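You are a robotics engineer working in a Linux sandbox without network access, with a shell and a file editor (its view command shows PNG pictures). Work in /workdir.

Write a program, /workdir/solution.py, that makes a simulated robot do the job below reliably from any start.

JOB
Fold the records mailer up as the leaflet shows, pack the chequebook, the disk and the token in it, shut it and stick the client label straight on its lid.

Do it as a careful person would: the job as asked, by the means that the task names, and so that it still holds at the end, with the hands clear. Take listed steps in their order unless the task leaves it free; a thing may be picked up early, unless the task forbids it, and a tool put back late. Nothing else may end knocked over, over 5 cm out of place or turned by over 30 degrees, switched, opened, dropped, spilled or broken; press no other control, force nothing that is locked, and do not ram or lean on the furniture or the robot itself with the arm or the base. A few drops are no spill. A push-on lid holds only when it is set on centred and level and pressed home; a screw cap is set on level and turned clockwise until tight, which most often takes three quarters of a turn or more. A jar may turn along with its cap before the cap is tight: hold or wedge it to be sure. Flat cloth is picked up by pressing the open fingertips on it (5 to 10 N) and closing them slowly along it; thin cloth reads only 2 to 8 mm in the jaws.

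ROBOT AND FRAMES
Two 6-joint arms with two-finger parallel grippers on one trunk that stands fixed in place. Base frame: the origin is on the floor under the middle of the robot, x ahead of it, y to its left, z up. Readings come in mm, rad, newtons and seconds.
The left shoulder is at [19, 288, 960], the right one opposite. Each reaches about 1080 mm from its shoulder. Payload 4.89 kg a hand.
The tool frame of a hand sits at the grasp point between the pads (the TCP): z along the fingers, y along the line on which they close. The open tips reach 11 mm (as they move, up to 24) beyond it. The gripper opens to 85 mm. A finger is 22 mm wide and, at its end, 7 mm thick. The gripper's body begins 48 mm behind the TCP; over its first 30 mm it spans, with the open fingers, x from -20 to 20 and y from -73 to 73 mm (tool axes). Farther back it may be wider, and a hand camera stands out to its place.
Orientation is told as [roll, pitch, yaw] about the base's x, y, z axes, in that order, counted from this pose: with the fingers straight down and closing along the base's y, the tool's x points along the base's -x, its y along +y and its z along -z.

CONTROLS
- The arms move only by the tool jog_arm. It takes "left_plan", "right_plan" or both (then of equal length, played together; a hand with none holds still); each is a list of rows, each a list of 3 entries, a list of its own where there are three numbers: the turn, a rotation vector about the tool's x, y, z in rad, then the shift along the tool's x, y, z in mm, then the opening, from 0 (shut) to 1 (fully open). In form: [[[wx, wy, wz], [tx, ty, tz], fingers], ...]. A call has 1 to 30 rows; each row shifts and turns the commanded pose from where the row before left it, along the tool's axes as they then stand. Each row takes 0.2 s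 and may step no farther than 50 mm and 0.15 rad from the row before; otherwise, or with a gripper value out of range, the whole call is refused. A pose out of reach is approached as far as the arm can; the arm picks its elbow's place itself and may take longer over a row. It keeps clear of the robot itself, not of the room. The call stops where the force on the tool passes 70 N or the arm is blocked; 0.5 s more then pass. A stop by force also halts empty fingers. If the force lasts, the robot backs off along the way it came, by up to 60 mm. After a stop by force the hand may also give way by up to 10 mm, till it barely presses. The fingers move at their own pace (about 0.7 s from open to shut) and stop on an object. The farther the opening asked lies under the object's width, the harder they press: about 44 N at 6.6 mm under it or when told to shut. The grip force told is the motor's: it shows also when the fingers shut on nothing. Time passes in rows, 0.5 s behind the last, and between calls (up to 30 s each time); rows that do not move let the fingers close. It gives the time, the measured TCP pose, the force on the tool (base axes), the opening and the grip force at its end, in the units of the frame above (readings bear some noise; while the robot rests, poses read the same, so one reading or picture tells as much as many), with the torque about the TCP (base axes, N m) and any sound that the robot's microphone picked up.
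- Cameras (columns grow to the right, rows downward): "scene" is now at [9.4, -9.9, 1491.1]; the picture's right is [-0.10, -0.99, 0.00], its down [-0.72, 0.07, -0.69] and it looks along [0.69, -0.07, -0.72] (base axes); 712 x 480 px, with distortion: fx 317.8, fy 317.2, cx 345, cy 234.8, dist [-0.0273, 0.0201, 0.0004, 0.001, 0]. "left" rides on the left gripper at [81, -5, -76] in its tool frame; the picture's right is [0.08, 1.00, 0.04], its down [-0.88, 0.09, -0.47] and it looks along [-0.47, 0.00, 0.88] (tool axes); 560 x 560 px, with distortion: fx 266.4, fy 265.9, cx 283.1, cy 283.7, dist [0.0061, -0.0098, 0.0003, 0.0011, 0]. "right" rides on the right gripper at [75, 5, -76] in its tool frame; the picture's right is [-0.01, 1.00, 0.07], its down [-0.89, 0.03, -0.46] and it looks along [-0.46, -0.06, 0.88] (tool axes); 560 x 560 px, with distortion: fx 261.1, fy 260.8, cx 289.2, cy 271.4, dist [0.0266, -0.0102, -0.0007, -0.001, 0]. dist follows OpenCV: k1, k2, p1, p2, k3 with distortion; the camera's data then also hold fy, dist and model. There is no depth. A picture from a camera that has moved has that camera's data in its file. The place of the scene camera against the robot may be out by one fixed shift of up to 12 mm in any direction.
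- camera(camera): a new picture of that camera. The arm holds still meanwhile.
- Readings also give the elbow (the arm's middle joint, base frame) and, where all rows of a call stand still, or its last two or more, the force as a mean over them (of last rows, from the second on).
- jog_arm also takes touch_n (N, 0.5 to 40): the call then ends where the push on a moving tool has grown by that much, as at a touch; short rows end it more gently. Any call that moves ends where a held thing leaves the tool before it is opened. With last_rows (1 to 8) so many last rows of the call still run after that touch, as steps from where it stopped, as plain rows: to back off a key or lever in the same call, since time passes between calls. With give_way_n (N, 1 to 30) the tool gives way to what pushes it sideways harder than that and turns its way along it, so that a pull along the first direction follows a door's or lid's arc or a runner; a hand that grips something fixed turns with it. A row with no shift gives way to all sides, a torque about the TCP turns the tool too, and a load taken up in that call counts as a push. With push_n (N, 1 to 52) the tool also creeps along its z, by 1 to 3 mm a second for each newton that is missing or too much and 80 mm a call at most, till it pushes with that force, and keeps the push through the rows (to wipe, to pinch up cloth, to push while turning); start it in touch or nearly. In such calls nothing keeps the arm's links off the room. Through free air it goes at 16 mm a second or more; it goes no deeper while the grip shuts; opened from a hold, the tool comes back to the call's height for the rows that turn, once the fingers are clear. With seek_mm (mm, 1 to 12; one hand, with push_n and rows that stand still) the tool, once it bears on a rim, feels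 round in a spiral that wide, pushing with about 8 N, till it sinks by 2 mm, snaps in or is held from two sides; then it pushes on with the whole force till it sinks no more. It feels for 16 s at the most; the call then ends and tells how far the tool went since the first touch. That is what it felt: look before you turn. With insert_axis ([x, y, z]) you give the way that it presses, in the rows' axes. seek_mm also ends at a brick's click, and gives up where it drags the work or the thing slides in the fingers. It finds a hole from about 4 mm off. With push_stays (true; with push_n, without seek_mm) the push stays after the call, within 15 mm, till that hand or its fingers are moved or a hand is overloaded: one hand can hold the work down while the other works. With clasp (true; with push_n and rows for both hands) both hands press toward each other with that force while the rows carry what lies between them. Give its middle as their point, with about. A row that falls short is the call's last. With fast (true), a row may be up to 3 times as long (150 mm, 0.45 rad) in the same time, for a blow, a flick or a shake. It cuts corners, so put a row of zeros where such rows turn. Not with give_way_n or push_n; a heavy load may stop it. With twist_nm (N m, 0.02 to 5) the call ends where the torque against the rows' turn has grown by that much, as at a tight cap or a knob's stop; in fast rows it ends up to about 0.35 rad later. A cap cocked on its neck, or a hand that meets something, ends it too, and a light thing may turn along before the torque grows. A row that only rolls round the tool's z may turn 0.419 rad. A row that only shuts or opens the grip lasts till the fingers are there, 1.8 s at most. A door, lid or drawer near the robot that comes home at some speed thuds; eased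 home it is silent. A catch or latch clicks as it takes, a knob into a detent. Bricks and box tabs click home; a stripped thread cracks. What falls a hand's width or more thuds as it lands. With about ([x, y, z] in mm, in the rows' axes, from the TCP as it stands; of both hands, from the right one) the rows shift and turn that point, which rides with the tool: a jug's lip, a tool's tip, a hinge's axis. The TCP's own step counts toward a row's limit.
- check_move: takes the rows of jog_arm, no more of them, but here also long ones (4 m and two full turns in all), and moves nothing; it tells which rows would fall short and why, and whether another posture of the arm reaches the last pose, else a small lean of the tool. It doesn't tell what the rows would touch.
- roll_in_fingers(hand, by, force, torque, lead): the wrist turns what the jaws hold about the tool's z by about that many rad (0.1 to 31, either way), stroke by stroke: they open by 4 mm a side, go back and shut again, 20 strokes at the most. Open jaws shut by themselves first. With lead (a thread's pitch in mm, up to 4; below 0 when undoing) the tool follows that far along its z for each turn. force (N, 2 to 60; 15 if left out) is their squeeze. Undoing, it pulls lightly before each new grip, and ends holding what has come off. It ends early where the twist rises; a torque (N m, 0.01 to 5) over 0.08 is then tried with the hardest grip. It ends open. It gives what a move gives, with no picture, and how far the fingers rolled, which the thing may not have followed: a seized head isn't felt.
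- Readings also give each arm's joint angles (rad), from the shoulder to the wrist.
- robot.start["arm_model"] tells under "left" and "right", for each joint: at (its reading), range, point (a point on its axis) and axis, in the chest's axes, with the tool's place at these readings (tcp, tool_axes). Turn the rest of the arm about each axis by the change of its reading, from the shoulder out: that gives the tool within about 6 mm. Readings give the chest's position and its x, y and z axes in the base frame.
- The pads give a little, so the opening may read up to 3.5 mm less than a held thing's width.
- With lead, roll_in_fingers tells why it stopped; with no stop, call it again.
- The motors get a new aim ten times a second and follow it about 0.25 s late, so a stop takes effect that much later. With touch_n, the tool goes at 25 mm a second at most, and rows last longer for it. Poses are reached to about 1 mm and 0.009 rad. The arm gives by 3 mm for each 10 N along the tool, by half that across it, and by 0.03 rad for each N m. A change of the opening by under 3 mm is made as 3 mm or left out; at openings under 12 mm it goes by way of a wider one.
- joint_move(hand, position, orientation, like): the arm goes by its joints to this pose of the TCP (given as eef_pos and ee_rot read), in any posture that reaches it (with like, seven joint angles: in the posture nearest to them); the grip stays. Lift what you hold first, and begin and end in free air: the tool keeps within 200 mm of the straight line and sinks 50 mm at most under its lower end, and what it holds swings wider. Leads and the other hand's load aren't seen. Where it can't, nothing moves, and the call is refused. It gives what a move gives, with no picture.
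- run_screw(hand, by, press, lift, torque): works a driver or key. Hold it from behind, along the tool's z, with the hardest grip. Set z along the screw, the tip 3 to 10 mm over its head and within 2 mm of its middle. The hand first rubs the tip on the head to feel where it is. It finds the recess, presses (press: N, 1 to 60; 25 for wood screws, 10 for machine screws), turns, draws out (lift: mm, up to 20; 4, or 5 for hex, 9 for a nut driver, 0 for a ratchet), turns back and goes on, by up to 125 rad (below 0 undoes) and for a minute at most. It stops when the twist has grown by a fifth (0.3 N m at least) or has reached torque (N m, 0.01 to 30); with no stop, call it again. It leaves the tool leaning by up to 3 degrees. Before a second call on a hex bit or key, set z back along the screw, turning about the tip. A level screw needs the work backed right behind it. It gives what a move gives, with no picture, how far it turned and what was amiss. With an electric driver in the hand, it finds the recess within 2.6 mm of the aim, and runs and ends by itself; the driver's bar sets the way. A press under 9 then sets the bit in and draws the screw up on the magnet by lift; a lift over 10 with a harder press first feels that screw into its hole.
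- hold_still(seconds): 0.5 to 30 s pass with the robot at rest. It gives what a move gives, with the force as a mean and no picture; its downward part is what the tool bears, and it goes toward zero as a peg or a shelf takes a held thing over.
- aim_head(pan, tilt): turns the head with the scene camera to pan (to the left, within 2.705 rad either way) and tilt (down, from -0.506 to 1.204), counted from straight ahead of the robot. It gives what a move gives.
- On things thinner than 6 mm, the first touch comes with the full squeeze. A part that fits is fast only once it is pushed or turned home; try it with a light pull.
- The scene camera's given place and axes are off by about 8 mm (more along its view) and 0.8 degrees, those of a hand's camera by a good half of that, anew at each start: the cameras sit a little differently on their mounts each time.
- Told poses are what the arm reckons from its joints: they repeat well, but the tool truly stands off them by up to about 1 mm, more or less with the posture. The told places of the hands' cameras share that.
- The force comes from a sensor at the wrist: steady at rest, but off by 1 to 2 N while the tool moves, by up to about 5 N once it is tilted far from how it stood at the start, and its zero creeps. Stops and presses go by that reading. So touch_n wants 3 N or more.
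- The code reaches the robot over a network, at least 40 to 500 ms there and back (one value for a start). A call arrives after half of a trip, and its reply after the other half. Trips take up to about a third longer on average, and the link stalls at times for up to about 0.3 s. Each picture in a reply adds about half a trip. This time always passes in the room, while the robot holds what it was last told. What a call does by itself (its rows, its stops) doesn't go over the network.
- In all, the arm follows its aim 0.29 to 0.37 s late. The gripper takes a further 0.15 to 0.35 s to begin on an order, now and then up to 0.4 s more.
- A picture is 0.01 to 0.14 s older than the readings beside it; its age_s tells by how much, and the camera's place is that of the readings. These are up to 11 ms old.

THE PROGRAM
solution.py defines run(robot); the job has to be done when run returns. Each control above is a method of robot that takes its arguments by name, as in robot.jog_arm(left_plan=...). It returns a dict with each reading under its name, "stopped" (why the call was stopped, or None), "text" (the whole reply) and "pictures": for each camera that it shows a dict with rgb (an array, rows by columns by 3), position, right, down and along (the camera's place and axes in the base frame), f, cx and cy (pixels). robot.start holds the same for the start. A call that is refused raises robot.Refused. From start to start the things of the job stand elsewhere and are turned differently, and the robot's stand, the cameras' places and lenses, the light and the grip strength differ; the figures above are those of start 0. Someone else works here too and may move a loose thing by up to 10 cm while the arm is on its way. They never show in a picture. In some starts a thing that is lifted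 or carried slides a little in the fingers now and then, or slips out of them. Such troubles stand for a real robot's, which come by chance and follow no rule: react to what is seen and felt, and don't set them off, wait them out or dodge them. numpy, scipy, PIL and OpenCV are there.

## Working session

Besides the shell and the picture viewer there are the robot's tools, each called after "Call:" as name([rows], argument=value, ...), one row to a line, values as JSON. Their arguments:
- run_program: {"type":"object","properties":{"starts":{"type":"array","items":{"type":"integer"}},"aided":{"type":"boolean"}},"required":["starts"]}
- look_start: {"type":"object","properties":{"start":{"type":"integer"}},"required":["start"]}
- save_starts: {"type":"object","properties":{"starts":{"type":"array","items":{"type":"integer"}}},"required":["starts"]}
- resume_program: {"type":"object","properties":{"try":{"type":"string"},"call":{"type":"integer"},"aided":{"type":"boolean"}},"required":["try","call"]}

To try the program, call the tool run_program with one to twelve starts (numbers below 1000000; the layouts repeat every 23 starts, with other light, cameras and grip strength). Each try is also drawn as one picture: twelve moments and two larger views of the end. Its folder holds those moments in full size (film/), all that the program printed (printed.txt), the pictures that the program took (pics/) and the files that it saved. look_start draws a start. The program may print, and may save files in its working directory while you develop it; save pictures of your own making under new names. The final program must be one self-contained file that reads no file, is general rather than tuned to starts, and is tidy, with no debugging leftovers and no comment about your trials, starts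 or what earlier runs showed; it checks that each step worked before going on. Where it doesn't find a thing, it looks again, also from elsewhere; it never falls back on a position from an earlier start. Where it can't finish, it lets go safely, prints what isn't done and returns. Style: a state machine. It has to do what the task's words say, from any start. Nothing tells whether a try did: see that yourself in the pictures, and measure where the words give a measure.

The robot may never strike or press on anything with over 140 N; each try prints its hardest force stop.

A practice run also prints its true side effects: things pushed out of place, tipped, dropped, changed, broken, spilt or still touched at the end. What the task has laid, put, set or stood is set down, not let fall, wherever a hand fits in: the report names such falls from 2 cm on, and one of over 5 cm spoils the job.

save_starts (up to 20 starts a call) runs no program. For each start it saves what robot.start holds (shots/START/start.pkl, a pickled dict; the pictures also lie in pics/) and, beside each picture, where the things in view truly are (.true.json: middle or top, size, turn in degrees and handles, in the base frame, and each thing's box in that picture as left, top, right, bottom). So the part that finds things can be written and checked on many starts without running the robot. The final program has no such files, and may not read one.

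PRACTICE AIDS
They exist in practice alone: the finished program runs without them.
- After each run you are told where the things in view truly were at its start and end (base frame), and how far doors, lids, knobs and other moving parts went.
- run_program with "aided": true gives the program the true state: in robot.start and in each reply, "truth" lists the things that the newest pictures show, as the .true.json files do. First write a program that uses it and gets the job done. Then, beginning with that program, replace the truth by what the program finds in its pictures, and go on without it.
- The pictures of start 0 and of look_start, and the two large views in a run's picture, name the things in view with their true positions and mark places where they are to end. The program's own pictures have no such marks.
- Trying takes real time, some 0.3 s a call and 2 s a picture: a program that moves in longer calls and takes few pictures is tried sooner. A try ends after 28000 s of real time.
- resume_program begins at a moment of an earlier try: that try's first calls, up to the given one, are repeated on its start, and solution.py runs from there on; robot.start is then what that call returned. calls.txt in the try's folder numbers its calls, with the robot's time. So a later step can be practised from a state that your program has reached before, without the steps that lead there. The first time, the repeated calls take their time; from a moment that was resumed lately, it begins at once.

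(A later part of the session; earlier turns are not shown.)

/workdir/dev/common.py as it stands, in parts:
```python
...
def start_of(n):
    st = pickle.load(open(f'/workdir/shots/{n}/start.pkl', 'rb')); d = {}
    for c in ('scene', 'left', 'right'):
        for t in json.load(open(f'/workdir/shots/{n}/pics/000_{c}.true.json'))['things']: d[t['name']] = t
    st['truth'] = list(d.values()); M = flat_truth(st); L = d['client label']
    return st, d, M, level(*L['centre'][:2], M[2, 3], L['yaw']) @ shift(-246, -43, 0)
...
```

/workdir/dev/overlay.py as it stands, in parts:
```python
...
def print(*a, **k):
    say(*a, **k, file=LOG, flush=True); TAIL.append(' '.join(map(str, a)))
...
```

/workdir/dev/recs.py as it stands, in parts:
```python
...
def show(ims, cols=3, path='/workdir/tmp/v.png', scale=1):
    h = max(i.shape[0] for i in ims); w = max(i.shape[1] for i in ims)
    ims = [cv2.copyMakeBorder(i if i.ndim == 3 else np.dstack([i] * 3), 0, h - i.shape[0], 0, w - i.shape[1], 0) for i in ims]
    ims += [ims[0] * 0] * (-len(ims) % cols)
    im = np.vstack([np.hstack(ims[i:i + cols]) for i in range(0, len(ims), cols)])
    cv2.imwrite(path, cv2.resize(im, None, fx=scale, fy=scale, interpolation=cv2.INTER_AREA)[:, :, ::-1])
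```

```bash
cd /workdir && cat src/e_job.py
```

```text
# ---------------------------------------------------------------- the job

ITEMS = ('chequebook', 'disk', 'token')
PAD_THICKNESS = 4
WALL_REST = 85                             # where a well creased wall springs back to
LID_REST = -16                             # the open lid leans back


def lid_frame(angle):
    """In the mailer's frame: z runs from the lid's hinge along the lid, y out of its top."""
    return shift(0, 59, 70.5) @ turn(X, angle)


def flap_frame(lid, angle):
    return lid_frame(lid) @ shift(0, 0, 114.8) @ turn(X, angle)


def label_pinch(point, slant, gap=0):
    """The lower fingertip under the label at `point`; the hand is swung by `slant` in the plane of its pads."""
    return tool(point, (0, -62), -X, gap, (0, -gap / 2)) @ turn(Y, -slant, (0, 0, tip_reach(gap)))


class Job:
    """State machine: each state does one step, checks it and names the next state."""

    def __init__(self, robot):
        self.arms = Arms(robot)
        self.eyes = Eyes(robot, self.arms)
        self.pad = None
        self.box = None

    # ---- moves in the mailer's frame

    def placed(self, way):
        return [w if np.ndim(w) == 0 else self.box @ w for w in way]

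    def stroke(self, hand, way, **options):
        return self.arms.stroke(hand, self.placed(way), **options)

    def over(self, hand, goal, height, gap=None, then=()):
        """Rise to `height` over the pad, cross to `goal` (base frame) and come down on it."""
        def raised(T):
            return shift(0, 0, max(0, self.pad[2, 3] + height - T[2, 3])) @ T
        opening = [] if gap is None else [gap]
        self.arms.travel(hand, [raised(self.arms.pose(hand)), *opening, raised(goal), goal, *then])

    def reach(self, hand, goal, gap=0, height=130):
        self.over(hand, self.box @ goal, height, gap)

    def work_place(self):
        """On the near end of the desk pad, facing the robot: both arms reach the mailer there."""
        return self.pad @ level(-245, -30, 0, np.clip(-80 - yaw_of(self.pad), -60, -45))

    def nearer_hand(self, point):
        return min(HANDS, key=lambda h: np.linalg.norm(point[:2] - self.arms.base[h]))

    def stand_clear(self, hand):
        """Out of the other arm's way and of the head's view."""
        place = (520, self.work_place()[1, 3] - SIDE[hand] * 430, self.pad[2, 3] + 290)
        self.over(hand, tool(place), 250)

    def stand_by(self, hand):
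        s = SIDE[hand]
        self.over(hand, self.work_place() @ tool((0, 20, 20), (s * 32, -18), (s, -0.6, 0)) @ shift(0, 0, -320), 200, 85)

    def hold_base(self, hand, place, lean, camera, gap=0):
        self.reach(hand, touching((*place, 7), Z, lean, camera), gap)
        self.arms.press(hand, 32)

    # ---- states

    def survey(self):
        self.pad, self.box = self.eyes.survey()
        return 'clear_space'

    def grasp_pose(self, hand, item, gap):
        """Fingers straight down across the item, with the camera on the side toward the arm."""
        camera = item[:3, 0] * np.sign((self.arms.base[hand] - item[:2, 3]) @ item[:2, 0])
        return tool(item[:3, 3] + 4 * Z, camera=camera, gap=gap)

    def pick(self, hand, name):
        item, size = self.eyes.item(name)
        for _ in range(5):
            self.over(hand, shift(0, 0, 40) @ self.grasp_pose(hand, item, size[1]), 100, size[1] + 18)
            before, (item, size) = item, self.eyes.item(name)
            if apart(before, item)[0] > 10:
                continue
            self.arms.travel(hand, [self.grasp_pose(hand, item, size[1])])
            if abs(self.arms.grip(hand, size[1] - 8) - size[1]) < 6:
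                return item, size
            item, size = self.eyes.item(name)
        raise Trouble(f'the {name} is not in the hand')

    def set_down(self, hand):
        if not self.arms.feel_down(hand, 25):
            raise Trouble('nothing was felt under the thing in the hand')
        self.arms.grip(hand, self.arms.opening(hand) + 9)

    def clear_space(self):
        hand = self.nearer_hand(self.work_place()[:3, 3])
        spots = [level(*xy, -4, 45) for xy in ((-545, -40), (-520, -165), (-430, -195), (-555, 75))]
        spots = [T for T in spots if np.linalg.norm((self.pad @ T)[:2, 3] - self.arms.base[hand]) > 295]
        self.stand_clear(OTHER[hand])
        for name, spot in zip(ITEMS, spots):
            item, size = self.pick(hand, name)
            self.over(hand, shift(0, 0, 8) @ self.grasp_pose(hand, self.pad @ spot, size[1]), 80)
            self.set_down(hand)
        self.stand_clear('left')
        return 'fetch_blank'

    def fetch_blank(self):
        """Take the blank between its two left slots, bring it near and break the long creases on the pad."""
        hand, arms = 'right', self.arms
        self.box = self.eyes.mailer(self.box)
        self.reach(hand, tool((-84, 0, 8), (33, 0), -X, 55, (-11, 0)), 55)
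        arms.feel_down(hand, 14)
        arms.nudge(hand, -2.5 * Z)
        if abs(arms.grip(hand, 28) - 36.5) > 3:
            raise Trouble('the fingers missed the slots')
        held = inv(self.box) @ arms.pose(hand)
        held[1, 3] = 0
        arms.travel(hand, [shift(0, 0, 4) @ arms.pose(hand)])
        self.box = self.work_place()
        self.stroke(hand, [shift(0, 0, 4) @ held], rad=0.07)
        for y, angle in ((59, -45), (-59, 50)):
            tilts = [turn(X, angle * k, (0, y, 1.5)) for k in (0.25, 0.5, 0.75, 1, 0.75, 0.5, 0.25, 0)]
            self.stroke(hand, [shift(0, 0, 2) @ T @ held for T in tilts[:4]])
            self.stroke(hand, [shift(0, 0, 2) @ T @ held for T in tilts[4:]])
        self.stroke(hand, [held])
        kept = arms.opening(hand) > 33
        arms.grip(hand, 55)
        self.stand_by(hand)
        self.stand_by('left')
        return 'raise_back_wall' if kept else 'fetch_blank'

    def wall_push(self, s, end, angle, lean, radius):
        """The fingers of side `s` behind the front (end -1) or the back wall (end 1) at this angle."""
        along = np.array([0, end * cos(angle), sin(angle)])
        behind = np.array([0, end * sin(angle), -cos(angle)])
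        give = np.interp(angle, (130, 145, 162), (0, 7, 13))
        return touching((s * 30, end * 59, 1.5 - give) + radius * along + 1.5 * behind, behind, (s * 20, lean), s * X)

    def raise_back_wall(self):
        self.box = self.eyes.mailer(self.box)

        def finger(x, y, z, out, back):
            return tool((x, y, z), (out, back), X)
        self.hold_base('left', (-25, -38), (0, -38), -Y, 40)
        self.reach('right', finger(100, 266, 28, 48, -14))
        self.stroke('right', [finger(70, 266, 28, 48, -14), finger(70, 260, 65, 50, -14), finger(70, 238, 110, 50, -6),
                              finger(70, 208, 145, 50, 4), finger(70, 165, 178, 48, 16), finger(68, 112, 195, 42, 28),
                              finger(55, 80, 190, 25, 32)])
        self.stroke('right', [finger(35, 80, 120, 20, 32), finger(30, 74, 70, 20, 32)])
        arc = [self.wall_push(1, 1, a, np.interp(a, (90, 150), (32, 10)), 54) for a in range(90, 163, 9)]
        self.stroke('right', arc, rest=2)
        self.stroke('right', arc[::-1] + [finger(70, 95, 40, 35, 35), finger(170, 125, 40, 40, 25)])
        self.stand_by('right')
        return 'raise_front_wall'

    def raise_front_wall(self):
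        self.box = self.eyes.mailer(self.box)
        self.hold_base('right', (40, 24), (18, 0), -Y)
        self.reach('left', tool((-30, -142, 9), (-20, -45), -X), height=70)
        arc = [self.wall_push(-1, -1, a, np.interp(a, (70, 150), (-45, -10)), np.interp(a, (20, 90), (60, 54)))
               for a in range(18, 163, 9)]
        self.stroke('left', arc, rest=2)
        self.stroke('left', arc[:6:-1] + [tool((-30, -100, 45), (-20, -35), -X)])
        self.stand_by('left')
        return 'fold_right_ears'

    def ear_push(self, s, end, angle):
        wall = np.interp(angle, (110, 170), (80, 70)) if end > 0 else 80
        up = np.array([0, end * cos(wall), sin(wall)])
        inward = np.array([0, -end * sin(wall), cos(wall)])
        along = s * X * cos(angle) + inward * sin(angle)
        behind = s * X * sin(angle) - inward * cos(angle)
        lean = (s * 42, np.interp(angle, (20, 130), (0, -26)) if end > 0 else np.interp(angle, (110, 170), (0, 18)))
        height = np.interp(angle, (60, 140), (22, 15 if end > 0 else 33))
        return touching((s * 87.5, end * 59, 1.5) + height * up + 40 * along + 1.5 * behind, behind, lean, s * X)

    def on_front_wall(self, hand, angle, sunk=0):
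        s = SIDE[hand]
        return shift(0, 0, -sunk) @ turn(X, 90 - angle, (0, -59, 1.5)) @ tool((s * 35, -59, 30), (s * 20, 0), s * X, 3)

    def fold_ears(self, hand):
        """Turn one side's ears in while the other hand holds the front wall."""
        s, holder = SIDE[hand], OTHER[hand]
        self.stand_by(hand)
        self.box = self.eyes.mailer(self.box)
        self.reach(holder, self.on_front_wall(holder, WALL_REST), 30)
        self.arms.grip(holder, 0)
        self.stroke(holder, [self.on_front_wall(holder, 80, sunk=4)])
        for end in (1, -1):
            start = tool((s * 165, end * 122, 24), (s * 42, 0), s * X)
            self.reach(hand, start, height=0)
            self.stroke(hand, [shift(-s * 50, 0, 0) @ start] + [self.ear_push(s, end, a) for a in np.linspace(-40, 174, 13)], rest=1)
            self.stroke(hand, [self.ear_push(s, end, a) for a in (150, 125, 100, 75)] + [tool((s * 165, end * 8, 30), (s * 42, 0), s * X)])

    def side_point(self, s, folds, radius):
        """A point on the back of an inner wall, and the normal there, with the side's three creases at `folds`."""
        angles = np.cumsum([*folds, -90])
        ways = np.column_stack([s * cos(angles), 0 * angles, sin(angles)])
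        return np.array([s * 90.8, 0, 1.5]) + (69.2, 7.3, radius, 1.5) @ ways, ways[3]

    def side_push(self, s, folds, radius, lean, gap):
        """The upper finger behind the inner wall."""
        point, normal = self.side_point(s, folds, radius)
        edge = 7 if normal @ (-s * cos(lean), 0, sin(lean)) < 0 else 0
        return tool(point, (s * lean, 0), -Y, gap, (0, s * (gap / 2 + edge)))

    def fold_right_ears(self):
        self.fold_ears('right')
        self.stand_by('right')
        self.stroke('left', [self.on_front_wall('left', WALL_REST)])
        self.arms.grip('left', 25)
        return 'fold_left_ears'

    def fold_left_ears(self):
        self.fold_ears('left')
        return 'square_walls'

    def square_walls(self):
        """Pinch the left back ear and turn it down to the floor, which stands the back wall upright."""
        arms = self.arms

        def on_ear(wall):
            return turn(X, wall - 90, (0, 59, 1.5)) @ turn(Z, -7, (-87.5, 59, 0)) @ tool((-87.5, 32, 28), (0, -20), -Y, 3)

        def resistance():
            lever = arms.pose('left')[:3, 3] - apply(self.box, (0, 59, 1.5))
            return -(arms.moment('left') + np.cross(lever, arms.force('left')) / 1000) @ self.box[:3, 0]
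        self.reach('left', shift(0, 0, 55) @ on_ear(68), 38, height=150)
        if self.stroke('left', [on_ear(68)], step=5, touch_n=8):
            raise Trouble('the fingers did not get round the ear')
        arms.grip('left', 0)
        self.stroke('right', [self.on_front_wall('right', 90)])
        arms.grip('right', 25)
        felt = []
        for wall in range(73, 110, 3):
            self.stroke('left', [on_ear(wall)])
            felt.append(resistance())
            if felt[-1] > np.median(felt) + 0.35:
                break
        self.stroke('left', [shift(0, 0, -3) @ on_ear(wall - 4)])
        return 'roll_right_wall'

    def roll_over(self, hand):
        """Tip the box to get under its side, lay that over the ears, and shut the jaws on it."""
        s, holder = SIDE[hand], OTHER[hand]
        held = inv(self.box) @ self.arms.pose(holder)
        self.stroke(holder, [turn(Y, -s * 8, (-s * 91, 0, 0)) @ held])
        under = [tool((s * x, 0, z), (s * 48, 0), -Y) for x, z in ((255, 9), (226, 9), (222, 20))]
        self.reach(hand, under[0])
        self.stroke(hand, under)
        self.stroke(holder, [shift(0, 0, -3) @ held])
        self.box = self.eyes.mailer(self.box)
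        way = []
        for a, gap in [(16, 0), (24, 0)] + [(34, gap) for gap in range(0, 81, 8)] + [(a, 80) for a in range(42, 91, 8)]:
            way += [gap, self.side_push(s, (a, 9, 9), np.interp(a, (34, 90), (54, 56)), np.interp(a, (50, 90), (48, 36)), gap)]
        self.stroke(hand, way)
        self.stroke(hand, [self.side_push(s, (90, a, 9), 56 - a / 20, 36, 80) for a in range(21, 82, 12)], step=10)
        way = []
        for a in range(3, 85, 3):
            top = np.interp(a, (20, 65), (90, 58))
            dx, _, dz = self.side_point(s, (90, top, 90 + a - top), 52 - a / 20)[0] - (s * 92.5, 0, 27)
            way += self.round_wall(s, np.hypot(dx, dz), np.degrees(np.arctan(-dz / dx)))
        self.arms.clicks = 0
        self.stroke(hand, way + self.round_wall(s, 13.5), rest=2)
        self.free_tabs(hand)

    def round_wall(self, s, gap, lean=0):
        """Opening and pose with the outer fingertip on the outer wall."""
        return [gap, tool((s * 92.5, 0, 25), (lean, 0), -Y, gap, (0, -s * gap / 2))]

    def free_tabs(self, hand):
        """Where the tabs drag on the base, rock the jaws so that they lift the inner wall."""
        s = SIDE[hand]
        for _ in range(4):
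            gap = self.arms.opening(hand)
            if gap < 16.5:
                return
            upright, rocked = (self.round_wall(s, gap, s * lean)[1] for lean in (0, min(9, 1.2 * (gap - 10))))
            self.stroke(hand, [0, upright, rocked], rest=2)
            self.stroke(hand, [upright] + self.round_wall(s, 13.5), rest=2)
        raise Trouble(f'the {hand} inner wall does not come down')

    def press_tabs_home(self, hand):
        """The other hand presses on the rolled wall while the jaws round it bring the tabs to their slots."""
        s, other, arms = SIDE[hand], OTHER[hand], self.arms

        def presser(x, y, z):
            return touching((s * x, y, z), Z, (-s * 57.5, -36), (s * 0.42, -0.91, 0))
        self.reach(other, presser(10, -60, 100))
        self.stroke(other, [presser(50, -52, 88), presser(88, -45, 80)])
        unloaded = arms.force(other)[2]
        arms.feel_down(other, 16)
        resting = arms.pose(other)
        for force, squeeze in ((36, 0), (44, 8), (50, 0), (52, 6), (55, 0), (55, 9)):
            self.stroke(hand, [squeeze, self.round_wall(s, 10)[1]], rest=3)
            for _ in range(2):
                arms.nudge(other, np.clip((arms.force(other)[2] - unloaded - force) / ARM_STIFFNESS, -16, 0) * Z, step=4)
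            self.stroke(hand, [13, self.round_wall(s, 11)[1]], rest=3)
            if arms.clicks >= 2:
                break
            arms.stroke(other, [resting], step=6)
        else:
            raise Trouble(f'the tabs of the {hand} wall have not clicked home')
        self.stroke(hand, [8, self.round_wall(s, 10)[1]], rest=1)
        arms.nudge(other, 36 * Z)
        self.reach(other, presser(10, -60, 100), height=0)

    def roll_right_wall(self):
        self.roll_over('right')
        return 'lock_right_wall'

    def lock_right_wall(self):
        self.arms.nudge('left', 4 * Z)
        self.arms.grip('left', 25)
        self.press_tabs_home('right')
        return 'roll_left_wall'

    def roll_left_wall(self):
        self.roll_over('left')
        return 'lock_left_wall'

    def lock_left_wall(self):
        self.arms.grip('right', 25)
        self.press_tabs_home('left')
        self.arms.grip('left', 25)
        self.stand_by('right')
        return 'fold_wings'

    def hold_wall(self, hand, x=87, y=-15):
        """Hold the box down with the fingertips' edge across the top of a side wall."""
        s = SIDE[hand]
        self.reach(hand, touching((s * x, y, 77), Z, (s * 26.6, -40.9), (s * 0.87, 0.5, 0)))
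        self.arms.press(hand, 24)

    def fold_wing(self, hand):
        """Crease a wing while the other hand pinches the far corner of the lid."""
        s, holder, lid = SIDE[hand], OTHER[hand], lid_frame(LID_REST)
        corner = lid @ tool((-s * 56, 0, 101), (-s * 38, 0), -s * X, 3)
        off_corner = corner @ shift(0, 0, -65)

        def push(angle):
            wing = lid @ turn(Z, -s * angle, (s * 79.3, 0, 0))
            lean = (s * 45, np.interp(angle, (0, 150), (10, -12)))
            return touching(apply(wing, (s * 123, 1.5, 66)), wing[:3, 1], lean, s * X)
        self.reach(holder, off_corner, 60, 0)
        self.stroke(holder, [corner])
        self.arms.grip(holder, 0)
        self.reach(hand, shift(s * 50, 0, 0) @ push(-15), height=0)
        self.stroke(hand, [push(a) for a in range(-15, 166, 15)], rest=2)
        self.stroke(hand, [push(a) for a in (135, 105, 70)] + [shift(s * 50, 0, 0) @ push(70)])
        self.arms.grip(holder, 30)
        self.stroke(holder, [off_corner])
        self.stand_by(holder)
        self.stand_by(hand)

    def fold_wings(self):
        self.stand_by('left')
        for hand in HANDS:
            self.box = self.eyes.mailer(self.box)
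            self.fold_wing(hand)
        self.box = self.eyes.mailer(self.box)
        return 'fold_tuck_flap'

    def fold_tuck_flap(self):
        hand = self.nearer_hand(self.box[:3, 3])
        s = SIDE[hand]

        def on_flap(lid, flap, off=0):
            return flap_frame(lid, flap) @ tool((s * 15, 0, 42), (s * 20, 0), s * X, 3) @ shift(0, 0, -off)
        self.hold_wall(OTHER[hand])
        self.reach(hand, on_flap(LID_REST, 0, 45), 70, 290)
        self.stroke(hand, [on_flap(LID_REST, 0)])
        self.arms.grip(hand, 0)
        self.stroke(hand, [on_flap(np.interp(a, (0, 130), (LID_REST, -55)), a) for a in range(10, 131, 10)], rest=1)
        self.stroke(hand, [on_flap(-45, 110), on_flap(-35, 90), on_flap(-26, 70)])
        self.arms.grip(hand, 40)
        self.stroke(hand, [on_flap(-26, 70, 60)])
        return 'pack'

    def pack(self):
        hand = self.nearer_hand(self.box[:3, 3])
        self.stand_clear(OTHER[hand])
        floor = 3
        for name in ITEMS:
            item, size = self.pick(hand, name)
            self.over(hand, self.box @ tool((0, 4, floor + 10), camera=-Y, gap=size[1]), 125)
            self.set_down(hand)
            self.arms.nudge(hand, (95 - floor) * Z, step=45)
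            floor += size[2]
        return 'shut_lid'

    def shut_lid(self):
        """One finger leads the tuck flap in behind the front wall, and the other takes the lid down."""
        hand, arms = self.nearer_hand(self.box[:3, 3]), self.arms
        s = SIDE[hand]

        def astride(lid, lift=0):
            flap = np.interp(lid, (-26, -15, 10, 40, 58, 72), (70, 85, 105, 116, 116, 104))
            edge = 7 * (lid + flap < 90)
            on_flap = apply(flap_frame(lid, flap), (0, 1.5 + lift, 31 + edge))
            _, dy, dz = apply(lid_frame(lid), (0, 1.5, 54)) - on_flap
            lean, gap = max(0, np.degrees(np.arctan2(dz, dy))), max(52, np.hypot(dy, max(0, dz)))
            return gap, tool(on_flap, (0, -lean), s * X, gap, (0, s * (gap / 2 + edge)))

        def on_lid(lid):
            return 85, tool(apply(lid_frame(lid), (0, 1.5, 54)), (0, np.interp(lid, (72, 91), (-10, 3))), s * X, 85, (0, -s * 42.5))
        self.reach(hand, astride(-26, 25)[1], 52, 270)
        self.hold_wall(OTHER[hand], 94, -28)
        self.stroke(hand, [w for lid in range(-26, 61, 2) for w in astride(lid)])
        self.stroke(hand, [w for lid in range(62, 73, 2) for w in astride(lid)])
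        self.stroke(hand, [w for lid in range(73, 82, 2) for w in on_lid(lid)], step=4)
        self.stroke(hand, [w for lid in range(83, 92, 2) for w in on_lid(lid)], step=4)
        self.reach(hand, tool((0, -42, 95), camera=s * X), 0, 125)
        self.stroke(hand, [tool((0, -42, 71), camera=s * X)], step=5, rest=1)
        self.stand_by(hand)
        self.stand_by(OTHER[hand])
        return 'fetch_label'

    def fetch_label(self):
        """Pinch the label's free end, aslant where the arm would not reach otherwise, and peel it off upward."""
        hand, arms = 'right', self.arms
        label = self.eyes.label()
        for self.slant in range(0, 41, 5):
            pinch = label @ label_pinch((0, -26, -1), self.slant)
            if np.linalg.norm(apply(pinch, WRIST)[:2] - arms.base[hand]) < WRIST_REACH:
                break
        self.over(hand, shift(*label[:3, 1] * -40) @ pinch, 140, 30)
        self.eyes.label()
        arms.stroke(hand, [pinch])
        arms.grip(hand, 0)
        arms.nudge(hand, 60 * Z, step=4)
        return 'stick_label'

    def stick_label(self):
        arms, lowest = self.arms, 6 + 5 * sin(self.slant)

        def holding(height, gap=0):
            return label_pinch((19, 40 - np.sqrt(65.5 ** 2 - height ** 2), 72 + height), self.slant, gap)
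        self.reach('right', shift(0, 0, 25) @ holding(36), 0, 170)
        self.box = self.eyes.mailer(self.box)
        self.stroke('right', [holding(h) for h in np.linspace(36, lowest, 6)], step=4)
        self.reach('left', touching((19, 22, 80), Z, (-35, 10), -X))
        arms.press('left', 8)
        self.stroke('right', [14, holding(lowest, 14)], rest=2)
        arms.nudge('right', self.box[:3, 1] * -34, step=3)
        self.stand_by('left')
        self.stand_by('right')
        return 'press_label'

    def press_label(self):
        for y in (30, 10, -10, -30):
            self.reach('right', tool((19, y, 80), camera=-Y, gap=30), 30, 100)
            self.arms.feel_down('right', 16, 5)
            self.arms.nudge('right', -3 * Z, step=2, rest=1)
        self.stand_by('right')
        self.eyes.mailer(self.box)
        return 'done'

    def run(self, state='survey'):
        while state != 'done':
            state = getattr(self, state)()


def run(robot):
    Job(robot).run()
```

```bash
cd /workdir && cat dev/common.py dev/ev_mailer.py dev/x_rec.py dev/mk.py dev/overlay.py tmp/edlib.py
```

```text
import os; os.environ["OMP_NUM_THREADS"] = os.environ["OPENBLAS_NUM_THREADS"] = "1"
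import sys, json, os, time; sys.path.insert(0, '/workdir/dev')
from recs import *
import mk
_cwd = os.getcwd(); os.makedirs('/tmp/dry', exist_ok=True); os.chdir('/tmp/dry'); exec(mk.source({'quiet': 1})); os.chdir(_cwd); print = say
np.set_printoptions(precision=2, suppress=True, linewidth=220)
def start_of(n):
    st = pickle.load(open(f'/workdir/shots/{n}/start.pkl', 'rb')); d = {}
    for c in ('scene', 'left', 'right'):
        for t in json.load(open(f'/workdir/shots/{n}/pics/000_{c}.true.json'))['things']: d[t['name']] = t
    st['truth'] = list(d.values()); M = flat_truth(st); L = d['client label']
    return st, d, M, level(*L['centre'][:2], M[2, 3], L['yaw']) @ shift(-246, -43, 0)
def overlay(shot, slabs, like=None, zoom=2, crop=True, reach=3):
    im = cv2.resize(shot.rgb.clip(0, 255).astype(np.uint8), None, fx=zoom, fy=zoom, interpolation=cv2.INTER_CUBIC)
    w, n = shot.contour(slabs)
    if not len(w): return im
    p = shot.pixels(w @ np.concatenate(slabs).reshape(-1, 3))
    g, c = shot.edges(p, n, like, reach) if like is not None else (0 * p[:, 0], 1 + 0 * p[:, 0])
    for q, gg, cc in zip(p, g, c): cv2.circle(im, tuple(int(v) for v in ((q + .5) * zoom - .5).round()), 1, (0, 255, 0) if cc > .3 and abs(gg) < 1.5 else (255, 0, 255), -1)
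    if crop:
        a = np.maximum(0, (p.min(0) - 25) * zoom).astype(int); b = ((p.max(0) + 25) * zoom).astype(int); im = im[a[1]:b[1], a[0]:b[0]]
    return im
RUNS = [r.split('/')[-1] for r in sorted(glob.glob('/workdir/runs/05[03]_*') + glob.glob('/workdir/runs/048_start3'))]
def survey_shots(run, mounts):
    S = []
    for f in recs(run)[:6]:
        d = rec(f)
        S += [Shot(c, p, mounts[c]) for c, p in d['pics'].items() if len(d['pics']) == 1 or c == 'scene']
    return S
from multiprocessing import Pool
exec(open('/workdir/dev/common.py').read())
def both(**k): return {f'{s} {n.replace("_"," ")}': v for n, v in k.items() for s in HANDS}
ST = {}; a = {}
for name, ch in (('fetch_blank', {}), ('raise_back_wall', {'back wall': 12, 'front wall': 17}), ('raise_front_wall', {'back wall': 81, 'lid': -15, **both(back_ear=-36)}),
    ('fold_right_ears', {'front wall': 85, 'back wall': 78, **both(front_ear=-38)}), ('fold_left_ears', {'right front ear': 88, 'right back ear': 88, 'back wall': 70}),
    ('square_walls', {**both(front_ear=88, back_ear=88), 'back wall': 66, 'front wall': 80}),
    ('fold_wings', {'front wall': 90, 'back wall': 90, **both(outer_wall=89.6, wall_top=86, inner_wall=94)}), ('fold_wings1', {'left wing': 85}), ('fold_wings2', {'right wing': 85}),
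    ('pack', {'lid': -25, 'tuck flap': 67}), ('shut_lid', {}), ('fetch_label', {'lid': 91, 'tuck flap': 88, **both(wing=89)}), ('press_label', {})):
    a = {**a, **ch}; ST[name] = a
def card(s, ref, pad, slabs):
    a, b = ref[s.camera]
    warm = ramp((s.tint - b) @ (a - b) / ((a - b) @ (a - b)), 0.45, 0.8)
    if MODE == 0: return warm
    near = s.mask(slabs, 45)
    fg = near & (warm > 0.9) & (s.mask(pad, -3) | s.mask(slabs, -4)); bg = near & ~fg & ~s.mask(slabs, 6) & (warm > 0.3)
    bins = np.clip(np.dstack([(s.light - 2.5) / 0.1, (s.tint - a + 0.3) / 0.025]), 0, 31).astype(int) @ (1024, 32, 1)
    F, B = (gaussian_filter(np.bincount(bins[m], minlength=32 ** 3).reshape(32, 32, 32).astype(float), 0.7).ravel() for m in (fg, bg))
    return warm * cv2.GaussianBlur(((F + 0.5) / (F + B + 0.7))[bins], (0, 0), 0.8)
from scipy.ndimage import gaussian_filter
MODE = int(os.environ.get('MODE', 1)); FACING[0] = int(os.environ.get('FACING', 0))
def one(run, only=None):
    st, d, M, pad = start_of(int(run.split('start')[1])); out = []; k = 0; rng = np.random.default_rng(1)
    v0, mounts, ref = pickle.load(open(f'/workdir/tmp/cal1_{run}.pkl', 'rb'))
    for f in recs(run):
        r = pickle.load(open(f, 'rb')); stage = r['where'][-1]
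        if r['tag'] != 'mailer' or stage not in ST: continue
        if stage == 'fold_wings': stage += str(k or ''); k += 1
        if only and stage != only: continue
        r = rec(f); T = r['truth']; m = T.get('records mailer') or T.get('records mailer lid')
        if 'yaw' not in m:
            L, Rr = (np.array(T[f'records mailer {h} outer wall']['centre']) for h in HANDS); m = dict(centre=(L + Rr) / 2, yaw=np.degrees(np.arctan2(*(Rr - L)[1::-1])))
        S = [Shot(c, p, mounts[c]) for c, p in r['pics'].items()]
        g = dict(dict.fromkeys(CREASES, 0), **ST[stage], x=m['centre'][0] + rng.normal(0, 3), y=m['centre'][1] + rng.normal(0, 3), z=M[2, 3], yaw=m['yaw'] + rng.normal(0, 1.5))
        spread = dict(x=20, y=20, yaw=10, **{c: 10 if g[c] and not c.endswith(('er wall', 'top')) and not (g['left outer wall'] and c.endswith(('wall', 'ear'))) else 1 for c in CREASES})
        t = time.time(); sl = mailer_shape(g)
        fit = Fit(mailer_shape, g, spread, S, lambda s: card(s, ref, pad_shape(values_of(pad)), sl)); v = fit.refine((20, 14, 10, 7, 5, 4, 3, 3))
        e = turn(Z, -v['yaw'])[:2, :2] @ (np.array([v['x'], v['y']]) - m['centre'][:2])
        ang = {c: v[c] - T['records mailer ' + c]['now'] for c in CREASES if 'records mailer ' + c in T and spread[c] > 1}
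        out.append((stage, run, [*e, v['yaw'] - m['yaw'], fit.match, time.time() - t], ang))
        if only: show([overlay(s, mailer_shape(v), l, 1, False) for s, l in fit.views] + [(l * 255).astype(np.uint8) for s, l in fit.views], 3, scale=0.72)
    return out
if __name__ == '__main__':
    if sys.argv[1:]: print(one(*sys.argv[1:])); sys.exit()
    R = sum(Pool(2).map(one, RUNS), [])
    for s in ST:
        r = [x for x in R if x[0] == s]; A = np.array([x[2] for x in r]); w = np.hypot(*A[:, :2].T).argmax()
        angs = {}
        for x in r:
            for c, e in x[3].items(): angs.setdefault(SHORT[c], []).append(e)
        print(f'{s:17}', A[:, :3].mean(0), A[:, :3].std(0), 'worst %.1f %s' % (np.hypot(*A[w, :2]), r[w][1][2:]), 'match %.2f/%.2f' % (A[:, 3].min(), A[:, 3].mean()), ' '.join('%s %.0f' % (c, max(e, key=abs)) for c, e in angs.items()))
REC = []
def record(eyes, tag, cams=('left', 'right', 'scene')):
    d = {}; pics = {}
    for c in cams:
        r = eyes.robot.camera(camera=c); d.update(truth(r))
        if 'pictures' in r and c in r['pictures']:
            p = dict(r['pictures'][c]); p['png'] = cv2.imencode('.png', p.pop('rgb'))[1]; pics[c] = p
    f = sys._getframe(); names = []
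    while f:
        if isinstance(f.f_locals.get('self'), Job) and f.f_code.co_name != 'run': names.append(f.f_code.co_name)
        f = f.f_back
    pickle.dump(dict(tag=tag, where=names, pics=pics, truth=d, poses={h: eyes.arms.pose(h) for h in HANDS}, gaps=dict(eyes.arms.gap), n=eyes.robot.n), open(f'rec_{eyes.robot.n:03d}.pkl', 'wb'))
    return d
def _mailer(self, box):
    m = record(self, 'mailer').get('records mailer')
    if not m: return box
    if np.linalg.norm(m['centre'][:2] - box[:2, 3]) < 1.2 and abs(m['yaw'] - yaw_of(box)) < 0.8: return box
    return level(*m['centre'][:2], box[2, 3], m['yaw'])
Eyes.mailer = _mailer
def _item(self, name):
    t = record(self, name).get(name) or self.get(name)
    return level(*t['centre'][:2], t['centre'][2] - t['size'][2] / 2, t['yaw']), t['size']
Eyes.item = _item
_label = Eyes.label
def _lab(self):
    record(self, 'label'); return _label(self)
Eyes.label = _lab
def viewpoint(job, hand, target, distance, lean, swing, roll):
    home = unit([*(job.arms.base[hand] - target[:2]), 0])
    side = apply(turn(Z, swing), home)
    return tool(target, np.degrees(np.arctan(np.tan(np.radians(lean)) * side[:2])), apply(turn(Z, roll), home)) @ shift(0, 0, -distance)
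def _survey(self):
    self.pad, self.box = self.eyes.survey()
    mid = apply(self.box, (0, 70, 0))
    self.stand_clear('left')
    for v in ((330, 20, 0, 0), (300, 30, 50, 75), (300, 30, -50, -75)):
        self.over('right', viewpoint(self, 'right', mid, *v), 250); record(self.eyes, 'survey', ['right'])
    self.stand_clear('right')
    for v in ((400, 42, 0, 0), (400, 42, 20, 70)):
        self.over('left', viewpoint(self, 'left', mid, *v), 250); record(self.eyes, 'survey', ['left'])
    self.stand_clear('left'); record(self.eyes, 'survey')
    return 'clear_space'
Job.survey = _survey
_reach = Job.reach
def reach(self, *a, **k):
    _reach(self, *a, **k)
    if sys._getframe(1).f_code.co_name in ('hold_base', 'fetch_blank', 'square_walls', 'hold_wall'): record(self.eyes, 'near')
Job.reach = reach
_sd = Job.set_down
def sd(self, hand):
    if sys._getframe(1).f_code.co_name == 'pack': record(self.eyes, 'near')
    _sd(self, hand)
Job.set_down = sd
def before(name, fn):
    old = getattr(Job, name)
    def new(self):
        fn(self); return old(self)
    new.__code__ = new.__code__.replace(co_name=name); setattr(Job, name, new)
def _sq(self):
    self.stand_by('left'); self.box = self.eyes.mailer(self.box)
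before('square_walls', _sq)
def _both(self):
    h = self.nearer_hand(self.box[:3, 3]); self.stand_by(h); self.stand_by(OTHER[h]); self.box = self.eyes.mailer(self.box)
before('pack', _both)
def _inside(self):
    h = self.nearer_hand(self.box[:3, 3])
    self.reach(h, tool((0, -10, 130), camera=-Y, gap=85), 85); record(self.eyes, 'inside', [h]); _both(self)
before('shut_lid', _inside)
def _lv(self):
    self.box = self.eyes.mailer(self.box)
    L = _label(self.eyes)
    self.over('right', viewpoint(self, 'right', apply(L, (0, -20, 0)), 130, 38, 0, -90), 200, 85); record(self.eyes, 'labelview', ['right', 'scene'])
before('fetch_label', _lv)
def _held(self):
    self.reach('right', shift(0, 0, 12) @ label_pinch((19, -15, 108), self.slant), 0, 170)
    self.reach('left', tool((19, 15, 105), (-28, -3), -Y) @ shift(0, 0, -115), 85, 200); record(self.eyes, 'held'); self.stand_by('left')
before('stick_label', _held)
_pl = Job.press_label
def press_label(self):
    _pl(self); self.reach('right', tool((10, 20, 190), camera=-Y), 85); record(self.eyes, 'final', ['right']); self.stand_by('right'); return 'done'
Job.press_label = press_label
"""mk.py [from=RUN:state] [first=state] [stop=state] [x=extra.py] [final=1]"""
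import sys, glob, pickle, base64, re
def source(a):
    src = ''.join(open(f).read() for f in sorted(glob.glob('/workdir/src/[a-z]_*.py')))
    if a.get('final'): return src
    if 'x' in a: src += '\n' + open('/workdir/dev/' + a['x']).read()
    saved, call = '', 0
    if 'from' in a:
        run, st = a['from'].split(':'); f = glob.glob(f'/workdir/runs/{run}*/at_{st}.pkl'); f = sorted(f, key=len)[0]
        raw = open(f, 'rb').read(); saved = base64.b64encode(raw).decode(); call = pickle.loads(raw)['call']
        print('resume', f.split('/')[3], 'call', call)
    states = sorted((set(re.findall(r"return '(\w+)'", src)) | set(re.findall(r"^    '(\w+)': '", src, re.M)) | {'survey'}) & set(re.findall(r'def (\w+)\(self\)', src)))
    return src + f"\nSAVED = {saved!r}\nCALL0 = {call}\nSTOP = {a.get('stop')!r}\nFIRST = {a.get('first')!r}\nSTATES = {states}\nQUIET = {bool(a.get('quiet'))}\n" + open('/workdir/dev/overlay.py').read()
if __name__ == '__main__':
    open('/workdir/solution.py', 'w').write(source(dict(x.split('=') for x in sys.argv[1:])))


# ======== practice overlay
import pickle, base64, sys, traceback
LOG = open('log.txt', 'w'); TAIL = []; say = print
def print(*a, **k):
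    say(*a, **k, file=LOG, flush=True); TAIL.append(' '.join(map(str, a)))
np.set_printoptions(precision=1, suppress=True, linewidth=200)
SHORT = {'front wall': 'F', 'back wall': 'B', 'lid': 'Lid', 'tuck flap': 'Tk', 'left lid wing': 'LW', 'right lid wing': 'RW',
         'left front ear': 'LFe', 'right front ear': 'RFe', 'left back ear': 'LBe', 'right back ear': 'RBe',
         'left outer wall': 'LO', 'left wall top': 'LT', 'left inner wall': 'LI', 'right outer wall': 'RO', 'right wall top': 'RT', 'right inner wall': 'RI'}
def truth(r): return {t['name']: t for t in r.get('truth', [])}
LOCAL = {'left front ear': (-114, -92), 'front wall': (0, -93.1), 'left wall top': (-163.5, 0), 'left outer wall': (-125.4, 0), 'left inner wall': (-200.7, 0),
         'right front ear': (114, -92), 'left lid wing': (-105, 185.6), 'right lid wing': (105, 185.6), 'left back ear': (-114, 92.2), 'right back ear': (114, 92.2),
         'right outer wall': (125.4, 0), 'back wall': (0, 93.7), 'tuck flap': (0, 273.7), 'lid': (0, 185.6), 'right wall top': (163.5, 0), 'right inner wall': (200.7, 0)}
def flat_truth(r):
    d = truth(r); m = d['records mailer']
    A = [(0, 0)]; B = [m['centre'][:2]]
    for k, v in LOCAL.items():
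        t = d.get('records mailer ' + k)
        if t and abs(t['centre'][2] - m['centre'][2]) < 3: A.append(v); B.append(t['centre'][:2])
    A = np.array(A, float); B = np.array(B, float)
    a = (A - A.mean(0)) @ [1, 1j]; c = (B - B.mean(0)) @ [1, 1j]
    yaw = np.degrees(np.angle((c * a.conj()).sum())) if len(A) > 2 else m['yaw']
    z = (m['foot_top_z'][0] + m['centre'][2] - 1.5 + m['foot_top_z'][1] - 3) / 3
    return level(*(B.mean(0) - turn(Z, yaw)[:2, :2] @ A.mean(0)), z, yaw)
STD = ('time_s', 'left_', 'right_', 'chest', 'head', 'left joints', 'right joints', 'stopped')
class Spy:
    def __init__(s, robot):
        s.r = robot; s.start = dict(robot.start); s.Refused = robot.Refused; s.n = CALL0; s.job = None; s.ang = {}; s.m = None
    def __getattr__(s, name):
        def call(**kw):
            r = getattr(s.r, name)(**kw); s.n += 1
            if name == 'jog_arm' and not QUIET: s.log(r, [h for h in HANDS if h + '_plan' in kw][0])
            return r
        return call
    def log(s, r, h):
        f = sys._getframe(); names = []
        while f:
            if isinstance(f.f_locals.get('self'), Job) and f.f_code.co_name not in ('stroke', 'run', 'over', 'reach'): names.append(f'{f.f_code.co_name[:9]}:{f.f_lineno - f.f_code.co_firstlineno}')
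            f = f.f_back
        M = s.job.box if s.job.box is not None else np.eye(4)
        T = pose(Rotation.from_euler('xyz', r[h + '_ee_rot']).as_matrix() @ np.diag([-1., 1, -1]), r[h + '_eef_pos'])
        tip = apply(inv(M) @ T, (0, 0, tip_reach(min(85, r[h + '_finger_gap'])))); F = M[:3, :3].T @ r[h + '_contact_force']
        d = truth(r); o = []
        m = d.get('records mailer')
        if m:
            q = apply(inv(M), m['centre']) - (0, 0, 1.5); t = f"M({q[0]:.0f},{q[1]:.0f},{q[2]:.0f} y{wrap(m['yaw'] - yaw_of(M)):.0f} t{m['tilt']})".replace('-0', '0')
            if t != s.m: o.append(t); s.m = t
        for k, v in SHORT.items():
            t = d.get('records mailer ' + k)
            fine = v in ('RT', 'RI', 'LT', 'LI')
            if t and abs(t['now'] - s.ang.get(v, 0)) > (0.4 if fine else 1.2): s.ang[v] = t['now']; o.append(f"{v}={t['now']:.{int(fine)}f}")
        ex = [l for l in r['text'].split('\n') if l and not l.startswith(STD)]
        print(s.n, names[0] if names else '', h[0].upper(), '%.0f,%.0f,%.0f' % tuple(tip), 'F%.0f,%.0f,%.0f' % tuple(F.round() + 0), 'g%.1f' % r[h + '_finger_gap'], *o, (r['stopped'] or '')[18:60], *[e[:90] for e in ex])
def run(robot):
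    spy = Spy(robot); state = 'survey'
    if SAVED:
        d = pickle.loads(base64.b64decode(SAVED)); spy.start.update(d['start'])
        job = Job.__new__(Job); job.arms = Arms.__new__(Arms); job.eyes = Eyes.__new__(Eyes)
        job.__dict__.update(d['job']); job.arms.__dict__.update(d['arms']); job.eyes.__dict__.update(d['eyes'])
        job.arms.__dict__.setdefault('clicks', 0); job.arms.__dict__.setdefault('carrying', set())
        job.arms.robot = job.eyes.robot = spy; job.eyes.arms = job.arms; state = FIRST or d['state']
    else:
        job = Job(spy)
    spy.job = job
    keep = lambda o, *no: {k: v for k, v in o.items() if k not in no}
    class Stop(BaseException): pass
    def wrapped(name, fn):
        def go():
            print(f"== {name} call {spy.n} t={job.arms.reply['time_s']:.0f}")
            if not QUIET:
                a = keep(job.arms.__dict__, 'robot'); a['reply'] = keep(a['reply'], 'pictures')
                pickle.dump(dict(state=name, call=spy.n, start=keep(spy.start, 'pictures', 'truth'), job={k: v for k, v in keep(job.__dict__, 'arms', 'eyes').items() if not callable(v)},
                                 arms=a, eyes=keep(job.eyes.__dict__, 'robot', 'arms', 'shots')), open(f'at_{name}.pkl', 'wb'))
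            if name == STOP: raise Stop
            return fn()
        return go
    for name in STATES: setattr(job, name, wrapped(name, getattr(job, name)))
    try: job.run(state)
    except Stop: pass
    except Trouble as e: print('TROUBLE', e)
    print('END', ' '.join(f'{k}={v:.0f}' for k, v in spy.ang.items()))
    say([l for l in TAIL if l.startswith('==')][-1], *[l[:150] for l in TAIL if l.startswith(('TROUBLE', 'Not done'))], sep='\n')
class F:
    def __init__(s,p): s.p='/workdir/'+p; s.s=open(s.p).read()
    def __enter__(s): return s
    def __exit__(s,e,*a):
        if e is None: open(s.p,'w').write(s.s)
    def rep(s,a,b,n=1):
        assert s.s.count(a)==n or (n==0 and a in s.s),(a,s.s.count(a)); s.s=s.s.replace(a,b)
    def cut(s,a,b,new):
        assert s.s.count(a)==1,(a,s.s.count(a))
        i=s.s.index(a); j=s.s.index(b,i+1) if b else len(s.s); s.s=s.s[:i]+new+s.s[j:]
```

```bash
cd /workdir && ls runs | tail -30; ls runs/053_start23 | head -80; ls tmp | grep -v "^cal1" | head -100; cat dev/dry.py dev/dry_stubs.py
```

```text
046_start22
046_start3
046_start5
047_start1
047_start10
047_start2
047_start22
047_start3
047_start5
048_start1
048_start10
048_start2
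048_start22
048_start3
049_start2
050_start1
050_start10
050_start2
050_start22
050_start5
053_start22
053_start23
053_start35
053_start4
053_start49
053_start52
053_start53
053_start55
053_start57
053_start60
at_clear_space.pkl
at_fetch_blank.pkl
at_fetch_label.pkl
at_fold_left_ears.pkl
at_fold_right_ears.pkl
at_fold_tuck_flap.pkl
at_fold_wings.pkl
at_lock_left_wall.pkl
at_lock_right_wall.pkl
at_pack.pkl
at_press_label.pkl
at_raise_back_wall.pkl
at_raise_front_wall.pkl
at_roll_left_wall.pkl
at_roll_right_wall.pkl
at_shut_lid.pkl
at_square_walls.pkl
at_stick_label.pkl
at_survey.pkl
calls.txt
film
film.png
log.txt
pics
printed.txt
rec_003.pkl
rec_005.pkl
rec_007.pkl
rec_011.pkl
rec_013.pkl
rec_017.pkl
rec_021.pkl
rec_026.pkl
rec_034.pkl
rec_038.pkl
rec_046.pkl
rec_050.pkl
rec_059.pkl
rec_063.pkl
rec_080.pkl
rec_084.pkl
rec_095.pkl
rec_099.pkl
rec_112.pkl
rec_129.pkl
rec_143.pkl
rec_147.pkl
rec_169.pkl
rec_192.pkl
rec_213.pkl
rec_226.pkl
rec_239.pkl
rec_243.pkl
rec_257.pkl
rec_261.pkl
rec_266.pkl
rec_273.pkl
rec_279.pkl
rec_283.pkl
rec_289.pkl
rec_295.pkl
rec_299.pkl
rec_305.pkl
rec_310.pkl
rec_315.pkl
rec_320.pkl
rec_334.pkl
rec_337.pkl
rec_340.pkl
rec_344.pkl
rec_352.pkl
rec_357.pkl
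rec_385.pkl
rec_387.pkl
solution.py
a.png
a.py
b.png
cal0_048_start3.pkl
cal0_050_start1.pkl
cal0_050_start10.pkl
cal0_050_start2.pkl
cal0_050_start22.pkl
cal0_050_start5.pkl
cal0_053_start22.pkl
cal0_053_start23.pkl
cal0_053_start35.pkl
cal0_053_start4.pkl
cal0_053_start49.pkl
cal0_053_start52.pkl
cal0_053_start53.pkl
cal0_053_start55.pkl
cal0_053_start57.pkl
cal0_053_start60.pkl
cal_048_start3.pkl
cal_050_start1.pkl
cal_050_start10.pkl
cal_050_start2.pkl
cal_050_start22.pkl
cal_050_start5.pkl
cal_053_start22.pkl
cal_053_start23.pkl
cal_053_start35.pkl
cal_053_start4.pkl
cal_053_start49.pkl
cal_053_start52.pkl
cal_053_start53.pkl
cal_053_start55.pkl
cal_053_start57.pkl
cal_053_start60.pkl
ed.py
edlib.py
sheet0.png
sheet1.png
src_044
src_050
t.py
v.png
"""Dry run on kinematics alone: reach, joint limits, wrist height, arm-to-arm distance."""
import sys, json, pickle, io, contextlib
sys.path.insert(0, '/workdir/dev'); import mk
import os; os.makedirs('/tmp/dry', exist_ok=True); os.chdir('/tmp/dry'); exec(mk.source({'quiet': 1, **({'x': os.environ['X']} if 'X' in os.environ else {})})); Rot = Rotation
exec(open('/workdir/dev/kin.py').read())
def segd(A, B):
    a = np.concatenate([np.linspace(p, q, 8) for p, q in zip(A, A[1:])]); b = np.concatenate([np.linspace(p, q, 8) for p, q in zip(B, B[1:])])
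    return np.linalg.norm(a[:, None] - b, axis=2).min()
class Fake:
    Refused = KeyError
    def __init__(s, n):
        s.start = pickle.load(open(f'/workdir/shots/{n}/start.pkl', 'rb')); d = {}
        for c in ('scene', 'left', 'right'):
            for t in json.load(open(f'/workdir/shots/{n}/pics/000_{c}.true.json'))['things']: d[t['name']] = t
        s.start['truth'] = list(d.values()); s.r = dict(s.start, stopped=None); s.z = d['records mailer']['foot_top_z'][0]
        L = d['client label']; s.pad = level(*L['centre'][:2], s.z, L['yaw']) @ shift(-246, -43, 0)
        s.k = {h: Kin(s.start['arm_model'][h], s.start['chest position']) for h in HANDS}
        s.q = {h: np.array(s.start[h + '_joint angles'])[Kin.IDX] for h in HANDS}
        s.T = {h: Arms(s).pose(h) for h in HANDS}; s.worst = {}
    def note(s, key, v):
        f = sys._getframe(); names = []
        while f:
            if isinstance(f.f_locals.get('self'), Job) and f.f_code.co_name not in ('stroke', 'run', 'over', 'reach'): names.append(f'{f.f_code.co_name}:{f.f_lineno - f.f_code.co_firstlineno}')
            f = f.f_back
        k = (key, '<'.join(names[:2])); s.worst[k] = min(v, s.worst.get(k, 1e9))
    def chain(s, h):
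        F, pts, axs = s.k[h].fk(s.q[h]); return [pts[2], pts[3], pts[4], apply(F, (0, 0, -242)), apply(F, (0, 0, -110))]
    def leaflet(s, h):
        F, pts, axs = s.k[h].fk(s.q[h]); w3 = apply(F, (0, 0, -242))
        w2 = pts[4] + axs[4] * ((pts[3] - pts[4]) @ axs[4]); w1 = pts[3]
        caps = [(pts[2], w1), (w1 + unit(w1 - w2) * 20, w2), (w2 + unit(w2 - w3) * 20, w3), (apply(F, (0, 0, -262)), apply(F, (0, 0, -90))), (apply(F, (60, 0, -85)), apply(F, (0, 0, -85)))]
        P = apply(inv(s.pad), np.concatenate([np.linspace(a, b, 12) for a, b in caps]))
        u = unit([0, 145, 280]); Q = P - (0, 275, 0); t = np.clip(Q @ u, 0, 315)
        return np.linalg.norm(Q - t[:, None] * u - np.clip(Q[:, :1], -220, 200) * X, axis=1).min() - 42
    def jog_arm(s, **kw):
        for h in HANDS:
            for w, t, g in kw.get(h + '_plan', []):
                assert np.linalg.norm(w) <= 0.15 and np.linalg.norm(t) <= 50 and 0 <= g <= 1
                if kw.get('touch_n', 9) < 7: t = np.array(t) * 0.4
                s.T[h] = s.T[h] @ pose(Rot.from_rotvec(w).as_matrix(), t); s.r[h + '_finger_gap'] = g * 85
                if np.linalg.norm(t) + np.linalg.norm(w) == 0: continue
                q, ok = s.k[h].ik(s.T[h], s.q[h], 25); jump = np.abs(q - s.q[h]).max(); s.q[h] = q
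                if not ok: s.note('IKFAIL ' + h, -round(apart(s.k[h].fk(q)[0], s.T[h])[0]))
                if apart(s.k[h].fk(q)[0], s.T[h])[0] > 10: raise Trouble('ik')
                elif q[2] < 0.5: s.note('stretch ' + h, round(q[2], 2))
                m = np.minimum(q - s.k[h].rng[:, 0], s.k[h].rng[:, 1] - q); m[2] = 2.86 - q[2]
                if m.min() < 0.2: s.note(f'limit{m.argmin()} ' + h, round(m.min(), 2))
                if jump > 0.45: s.note('jump ' + h, -round(jump, 2))
                c = s.chain(h); low = min(p[2] for p in c[:4]) - s.z
                if low < 100: s.note('low ' + h, round(low))
                lf = s.leaflet(h)
                if lf < 35: s.note('leaflet ' + h, round(lf))
                d = segd(c, s.chain(OTHER[h]))
                if d < 150: s.note('near', round(d))
            s.r[h + '_eef_pos'] = s.T[h][:3, 3].tolist(); s.r[h + '_ee_rot'] = Rot.from_matrix(s.T[h][:3, :3] @ np.diag([-1., 1, -1])).as_euler('xyz').tolist()
        return dict(s.r, stopped='touch' if kw.get('touch_n', 9) < 7 else None)
    def camera(s, **kw): return s.r
    aim_head = hold_still = camera
exec(open('/workdir/dev/dry_stubs.py').read())
def one(n):
    f = Fake(n)
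    with contextlib.redirect_stdout(io.StringIO()) as o: run(f)
    if 'TROUBLE' in o.getvalue() or 'Not done' in o.getvalue(): say(n, [l for l in o.getvalue().split('\n') if 'TROUBLE' in l or 'Not done' in l][0][:80], end='; ')
    return f.worst
if __name__ == '__main__':
    from multiprocessing import Pool
    ns = [int(a) for a in sys.argv[1:]] or range(23); res = {}
    for n, w in zip(ns, Pool(2).map(one, ns)):
        for k, v in w.items(): res.setdefault(k, []).append((v, n))
    say()
    for k, v in list(res.items())[:25]: say(*k, len(v), 'starts; worst', ' '.join(f'{a}@{n}' for a, n in sorted(v)[:3]))
Eyes.mailer = lambda self, box: box
_grip = Arms.grip
Arms.grip = lambda self, hand, gap: _grip(self, hand, gap) + 8
Arms.clicks = property(lambda s: 2, lambda s, v: None)
def record(eyes, tag, cams=None): return truth(eyes.robot.start)
Arms.opening = lambda s, h: s.reply[h + '_finger_gap'] + 8 * (s.reply[h + '_finger_gap'] == 28 and sys._getframe(1).f_code.co_name != 'grip')
```

```bash
cd /workdir && cat dev/recs.py && cat > tmp/t.py <<'E'
exec(open('/workdir/dev/common.py').read())
ims=[]
for n in (0,7,12,30,44,57):
    st,d,M,pad=start_of(n); ims.append(st['pictures']['scene']['rgb'])
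show(ims,2,scale=1)
print(st.keys())
E
python3 tmp/t.py
```

```text
import pickle, glob, cv2, numpy as np
def rec(path):
    d = pickle.load(open(path, 'rb'))
    for p in d['pics'].values(): p['rgb'] = cv2.imdecode(p.pop('png'), 1)
    return d
def recs(run): return sorted(glob.glob(f'/workdir/runs/{run}/rec_*.pkl'))
def show(ims, cols=3, path='/workdir/tmp/v.png', scale=1):
    h = max(i.shape[0] for i in ims); w = max(i.shape[1] for i in ims)
    ims = [cv2.copyMakeBorder(i if i.ndim == 3 else np.dstack([i] * 3), 0, h - i.shape[0], 0, w - i.shape[1], 0) for i in ims]
    ims += [ims[0] * 0] * (-len(ims) % cols)
    im = np.vstack([np.hstack(ims[i:i + cols]) for i in range(0, len(ims), cols)])
    cv2.imwrite(path, cv2.resize(im, None, fx=scale, fy=scale, interpolation=cv2.INTER_AREA)[:, :, ::-1])
dict_keys(['stopped', 'text', 'time_s', 'left_eef_pos', 'left_ee_rot', 'left_contact_force', 'left_moment', 'left_finger_gap', 'left_gripper_force', 'left_joint angles', 'left_elbow', 'right_eef_pos', 'right_ee_rot', 'right_contact_force', 'right_moment', 'right_finger_gap', 'right_gripper_force', 'right_joint angles', 'right_elbow', 'chest position', 'chest axes', 'head pan, tilt', 'pictures', 'arm_model', 'truth'])
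```

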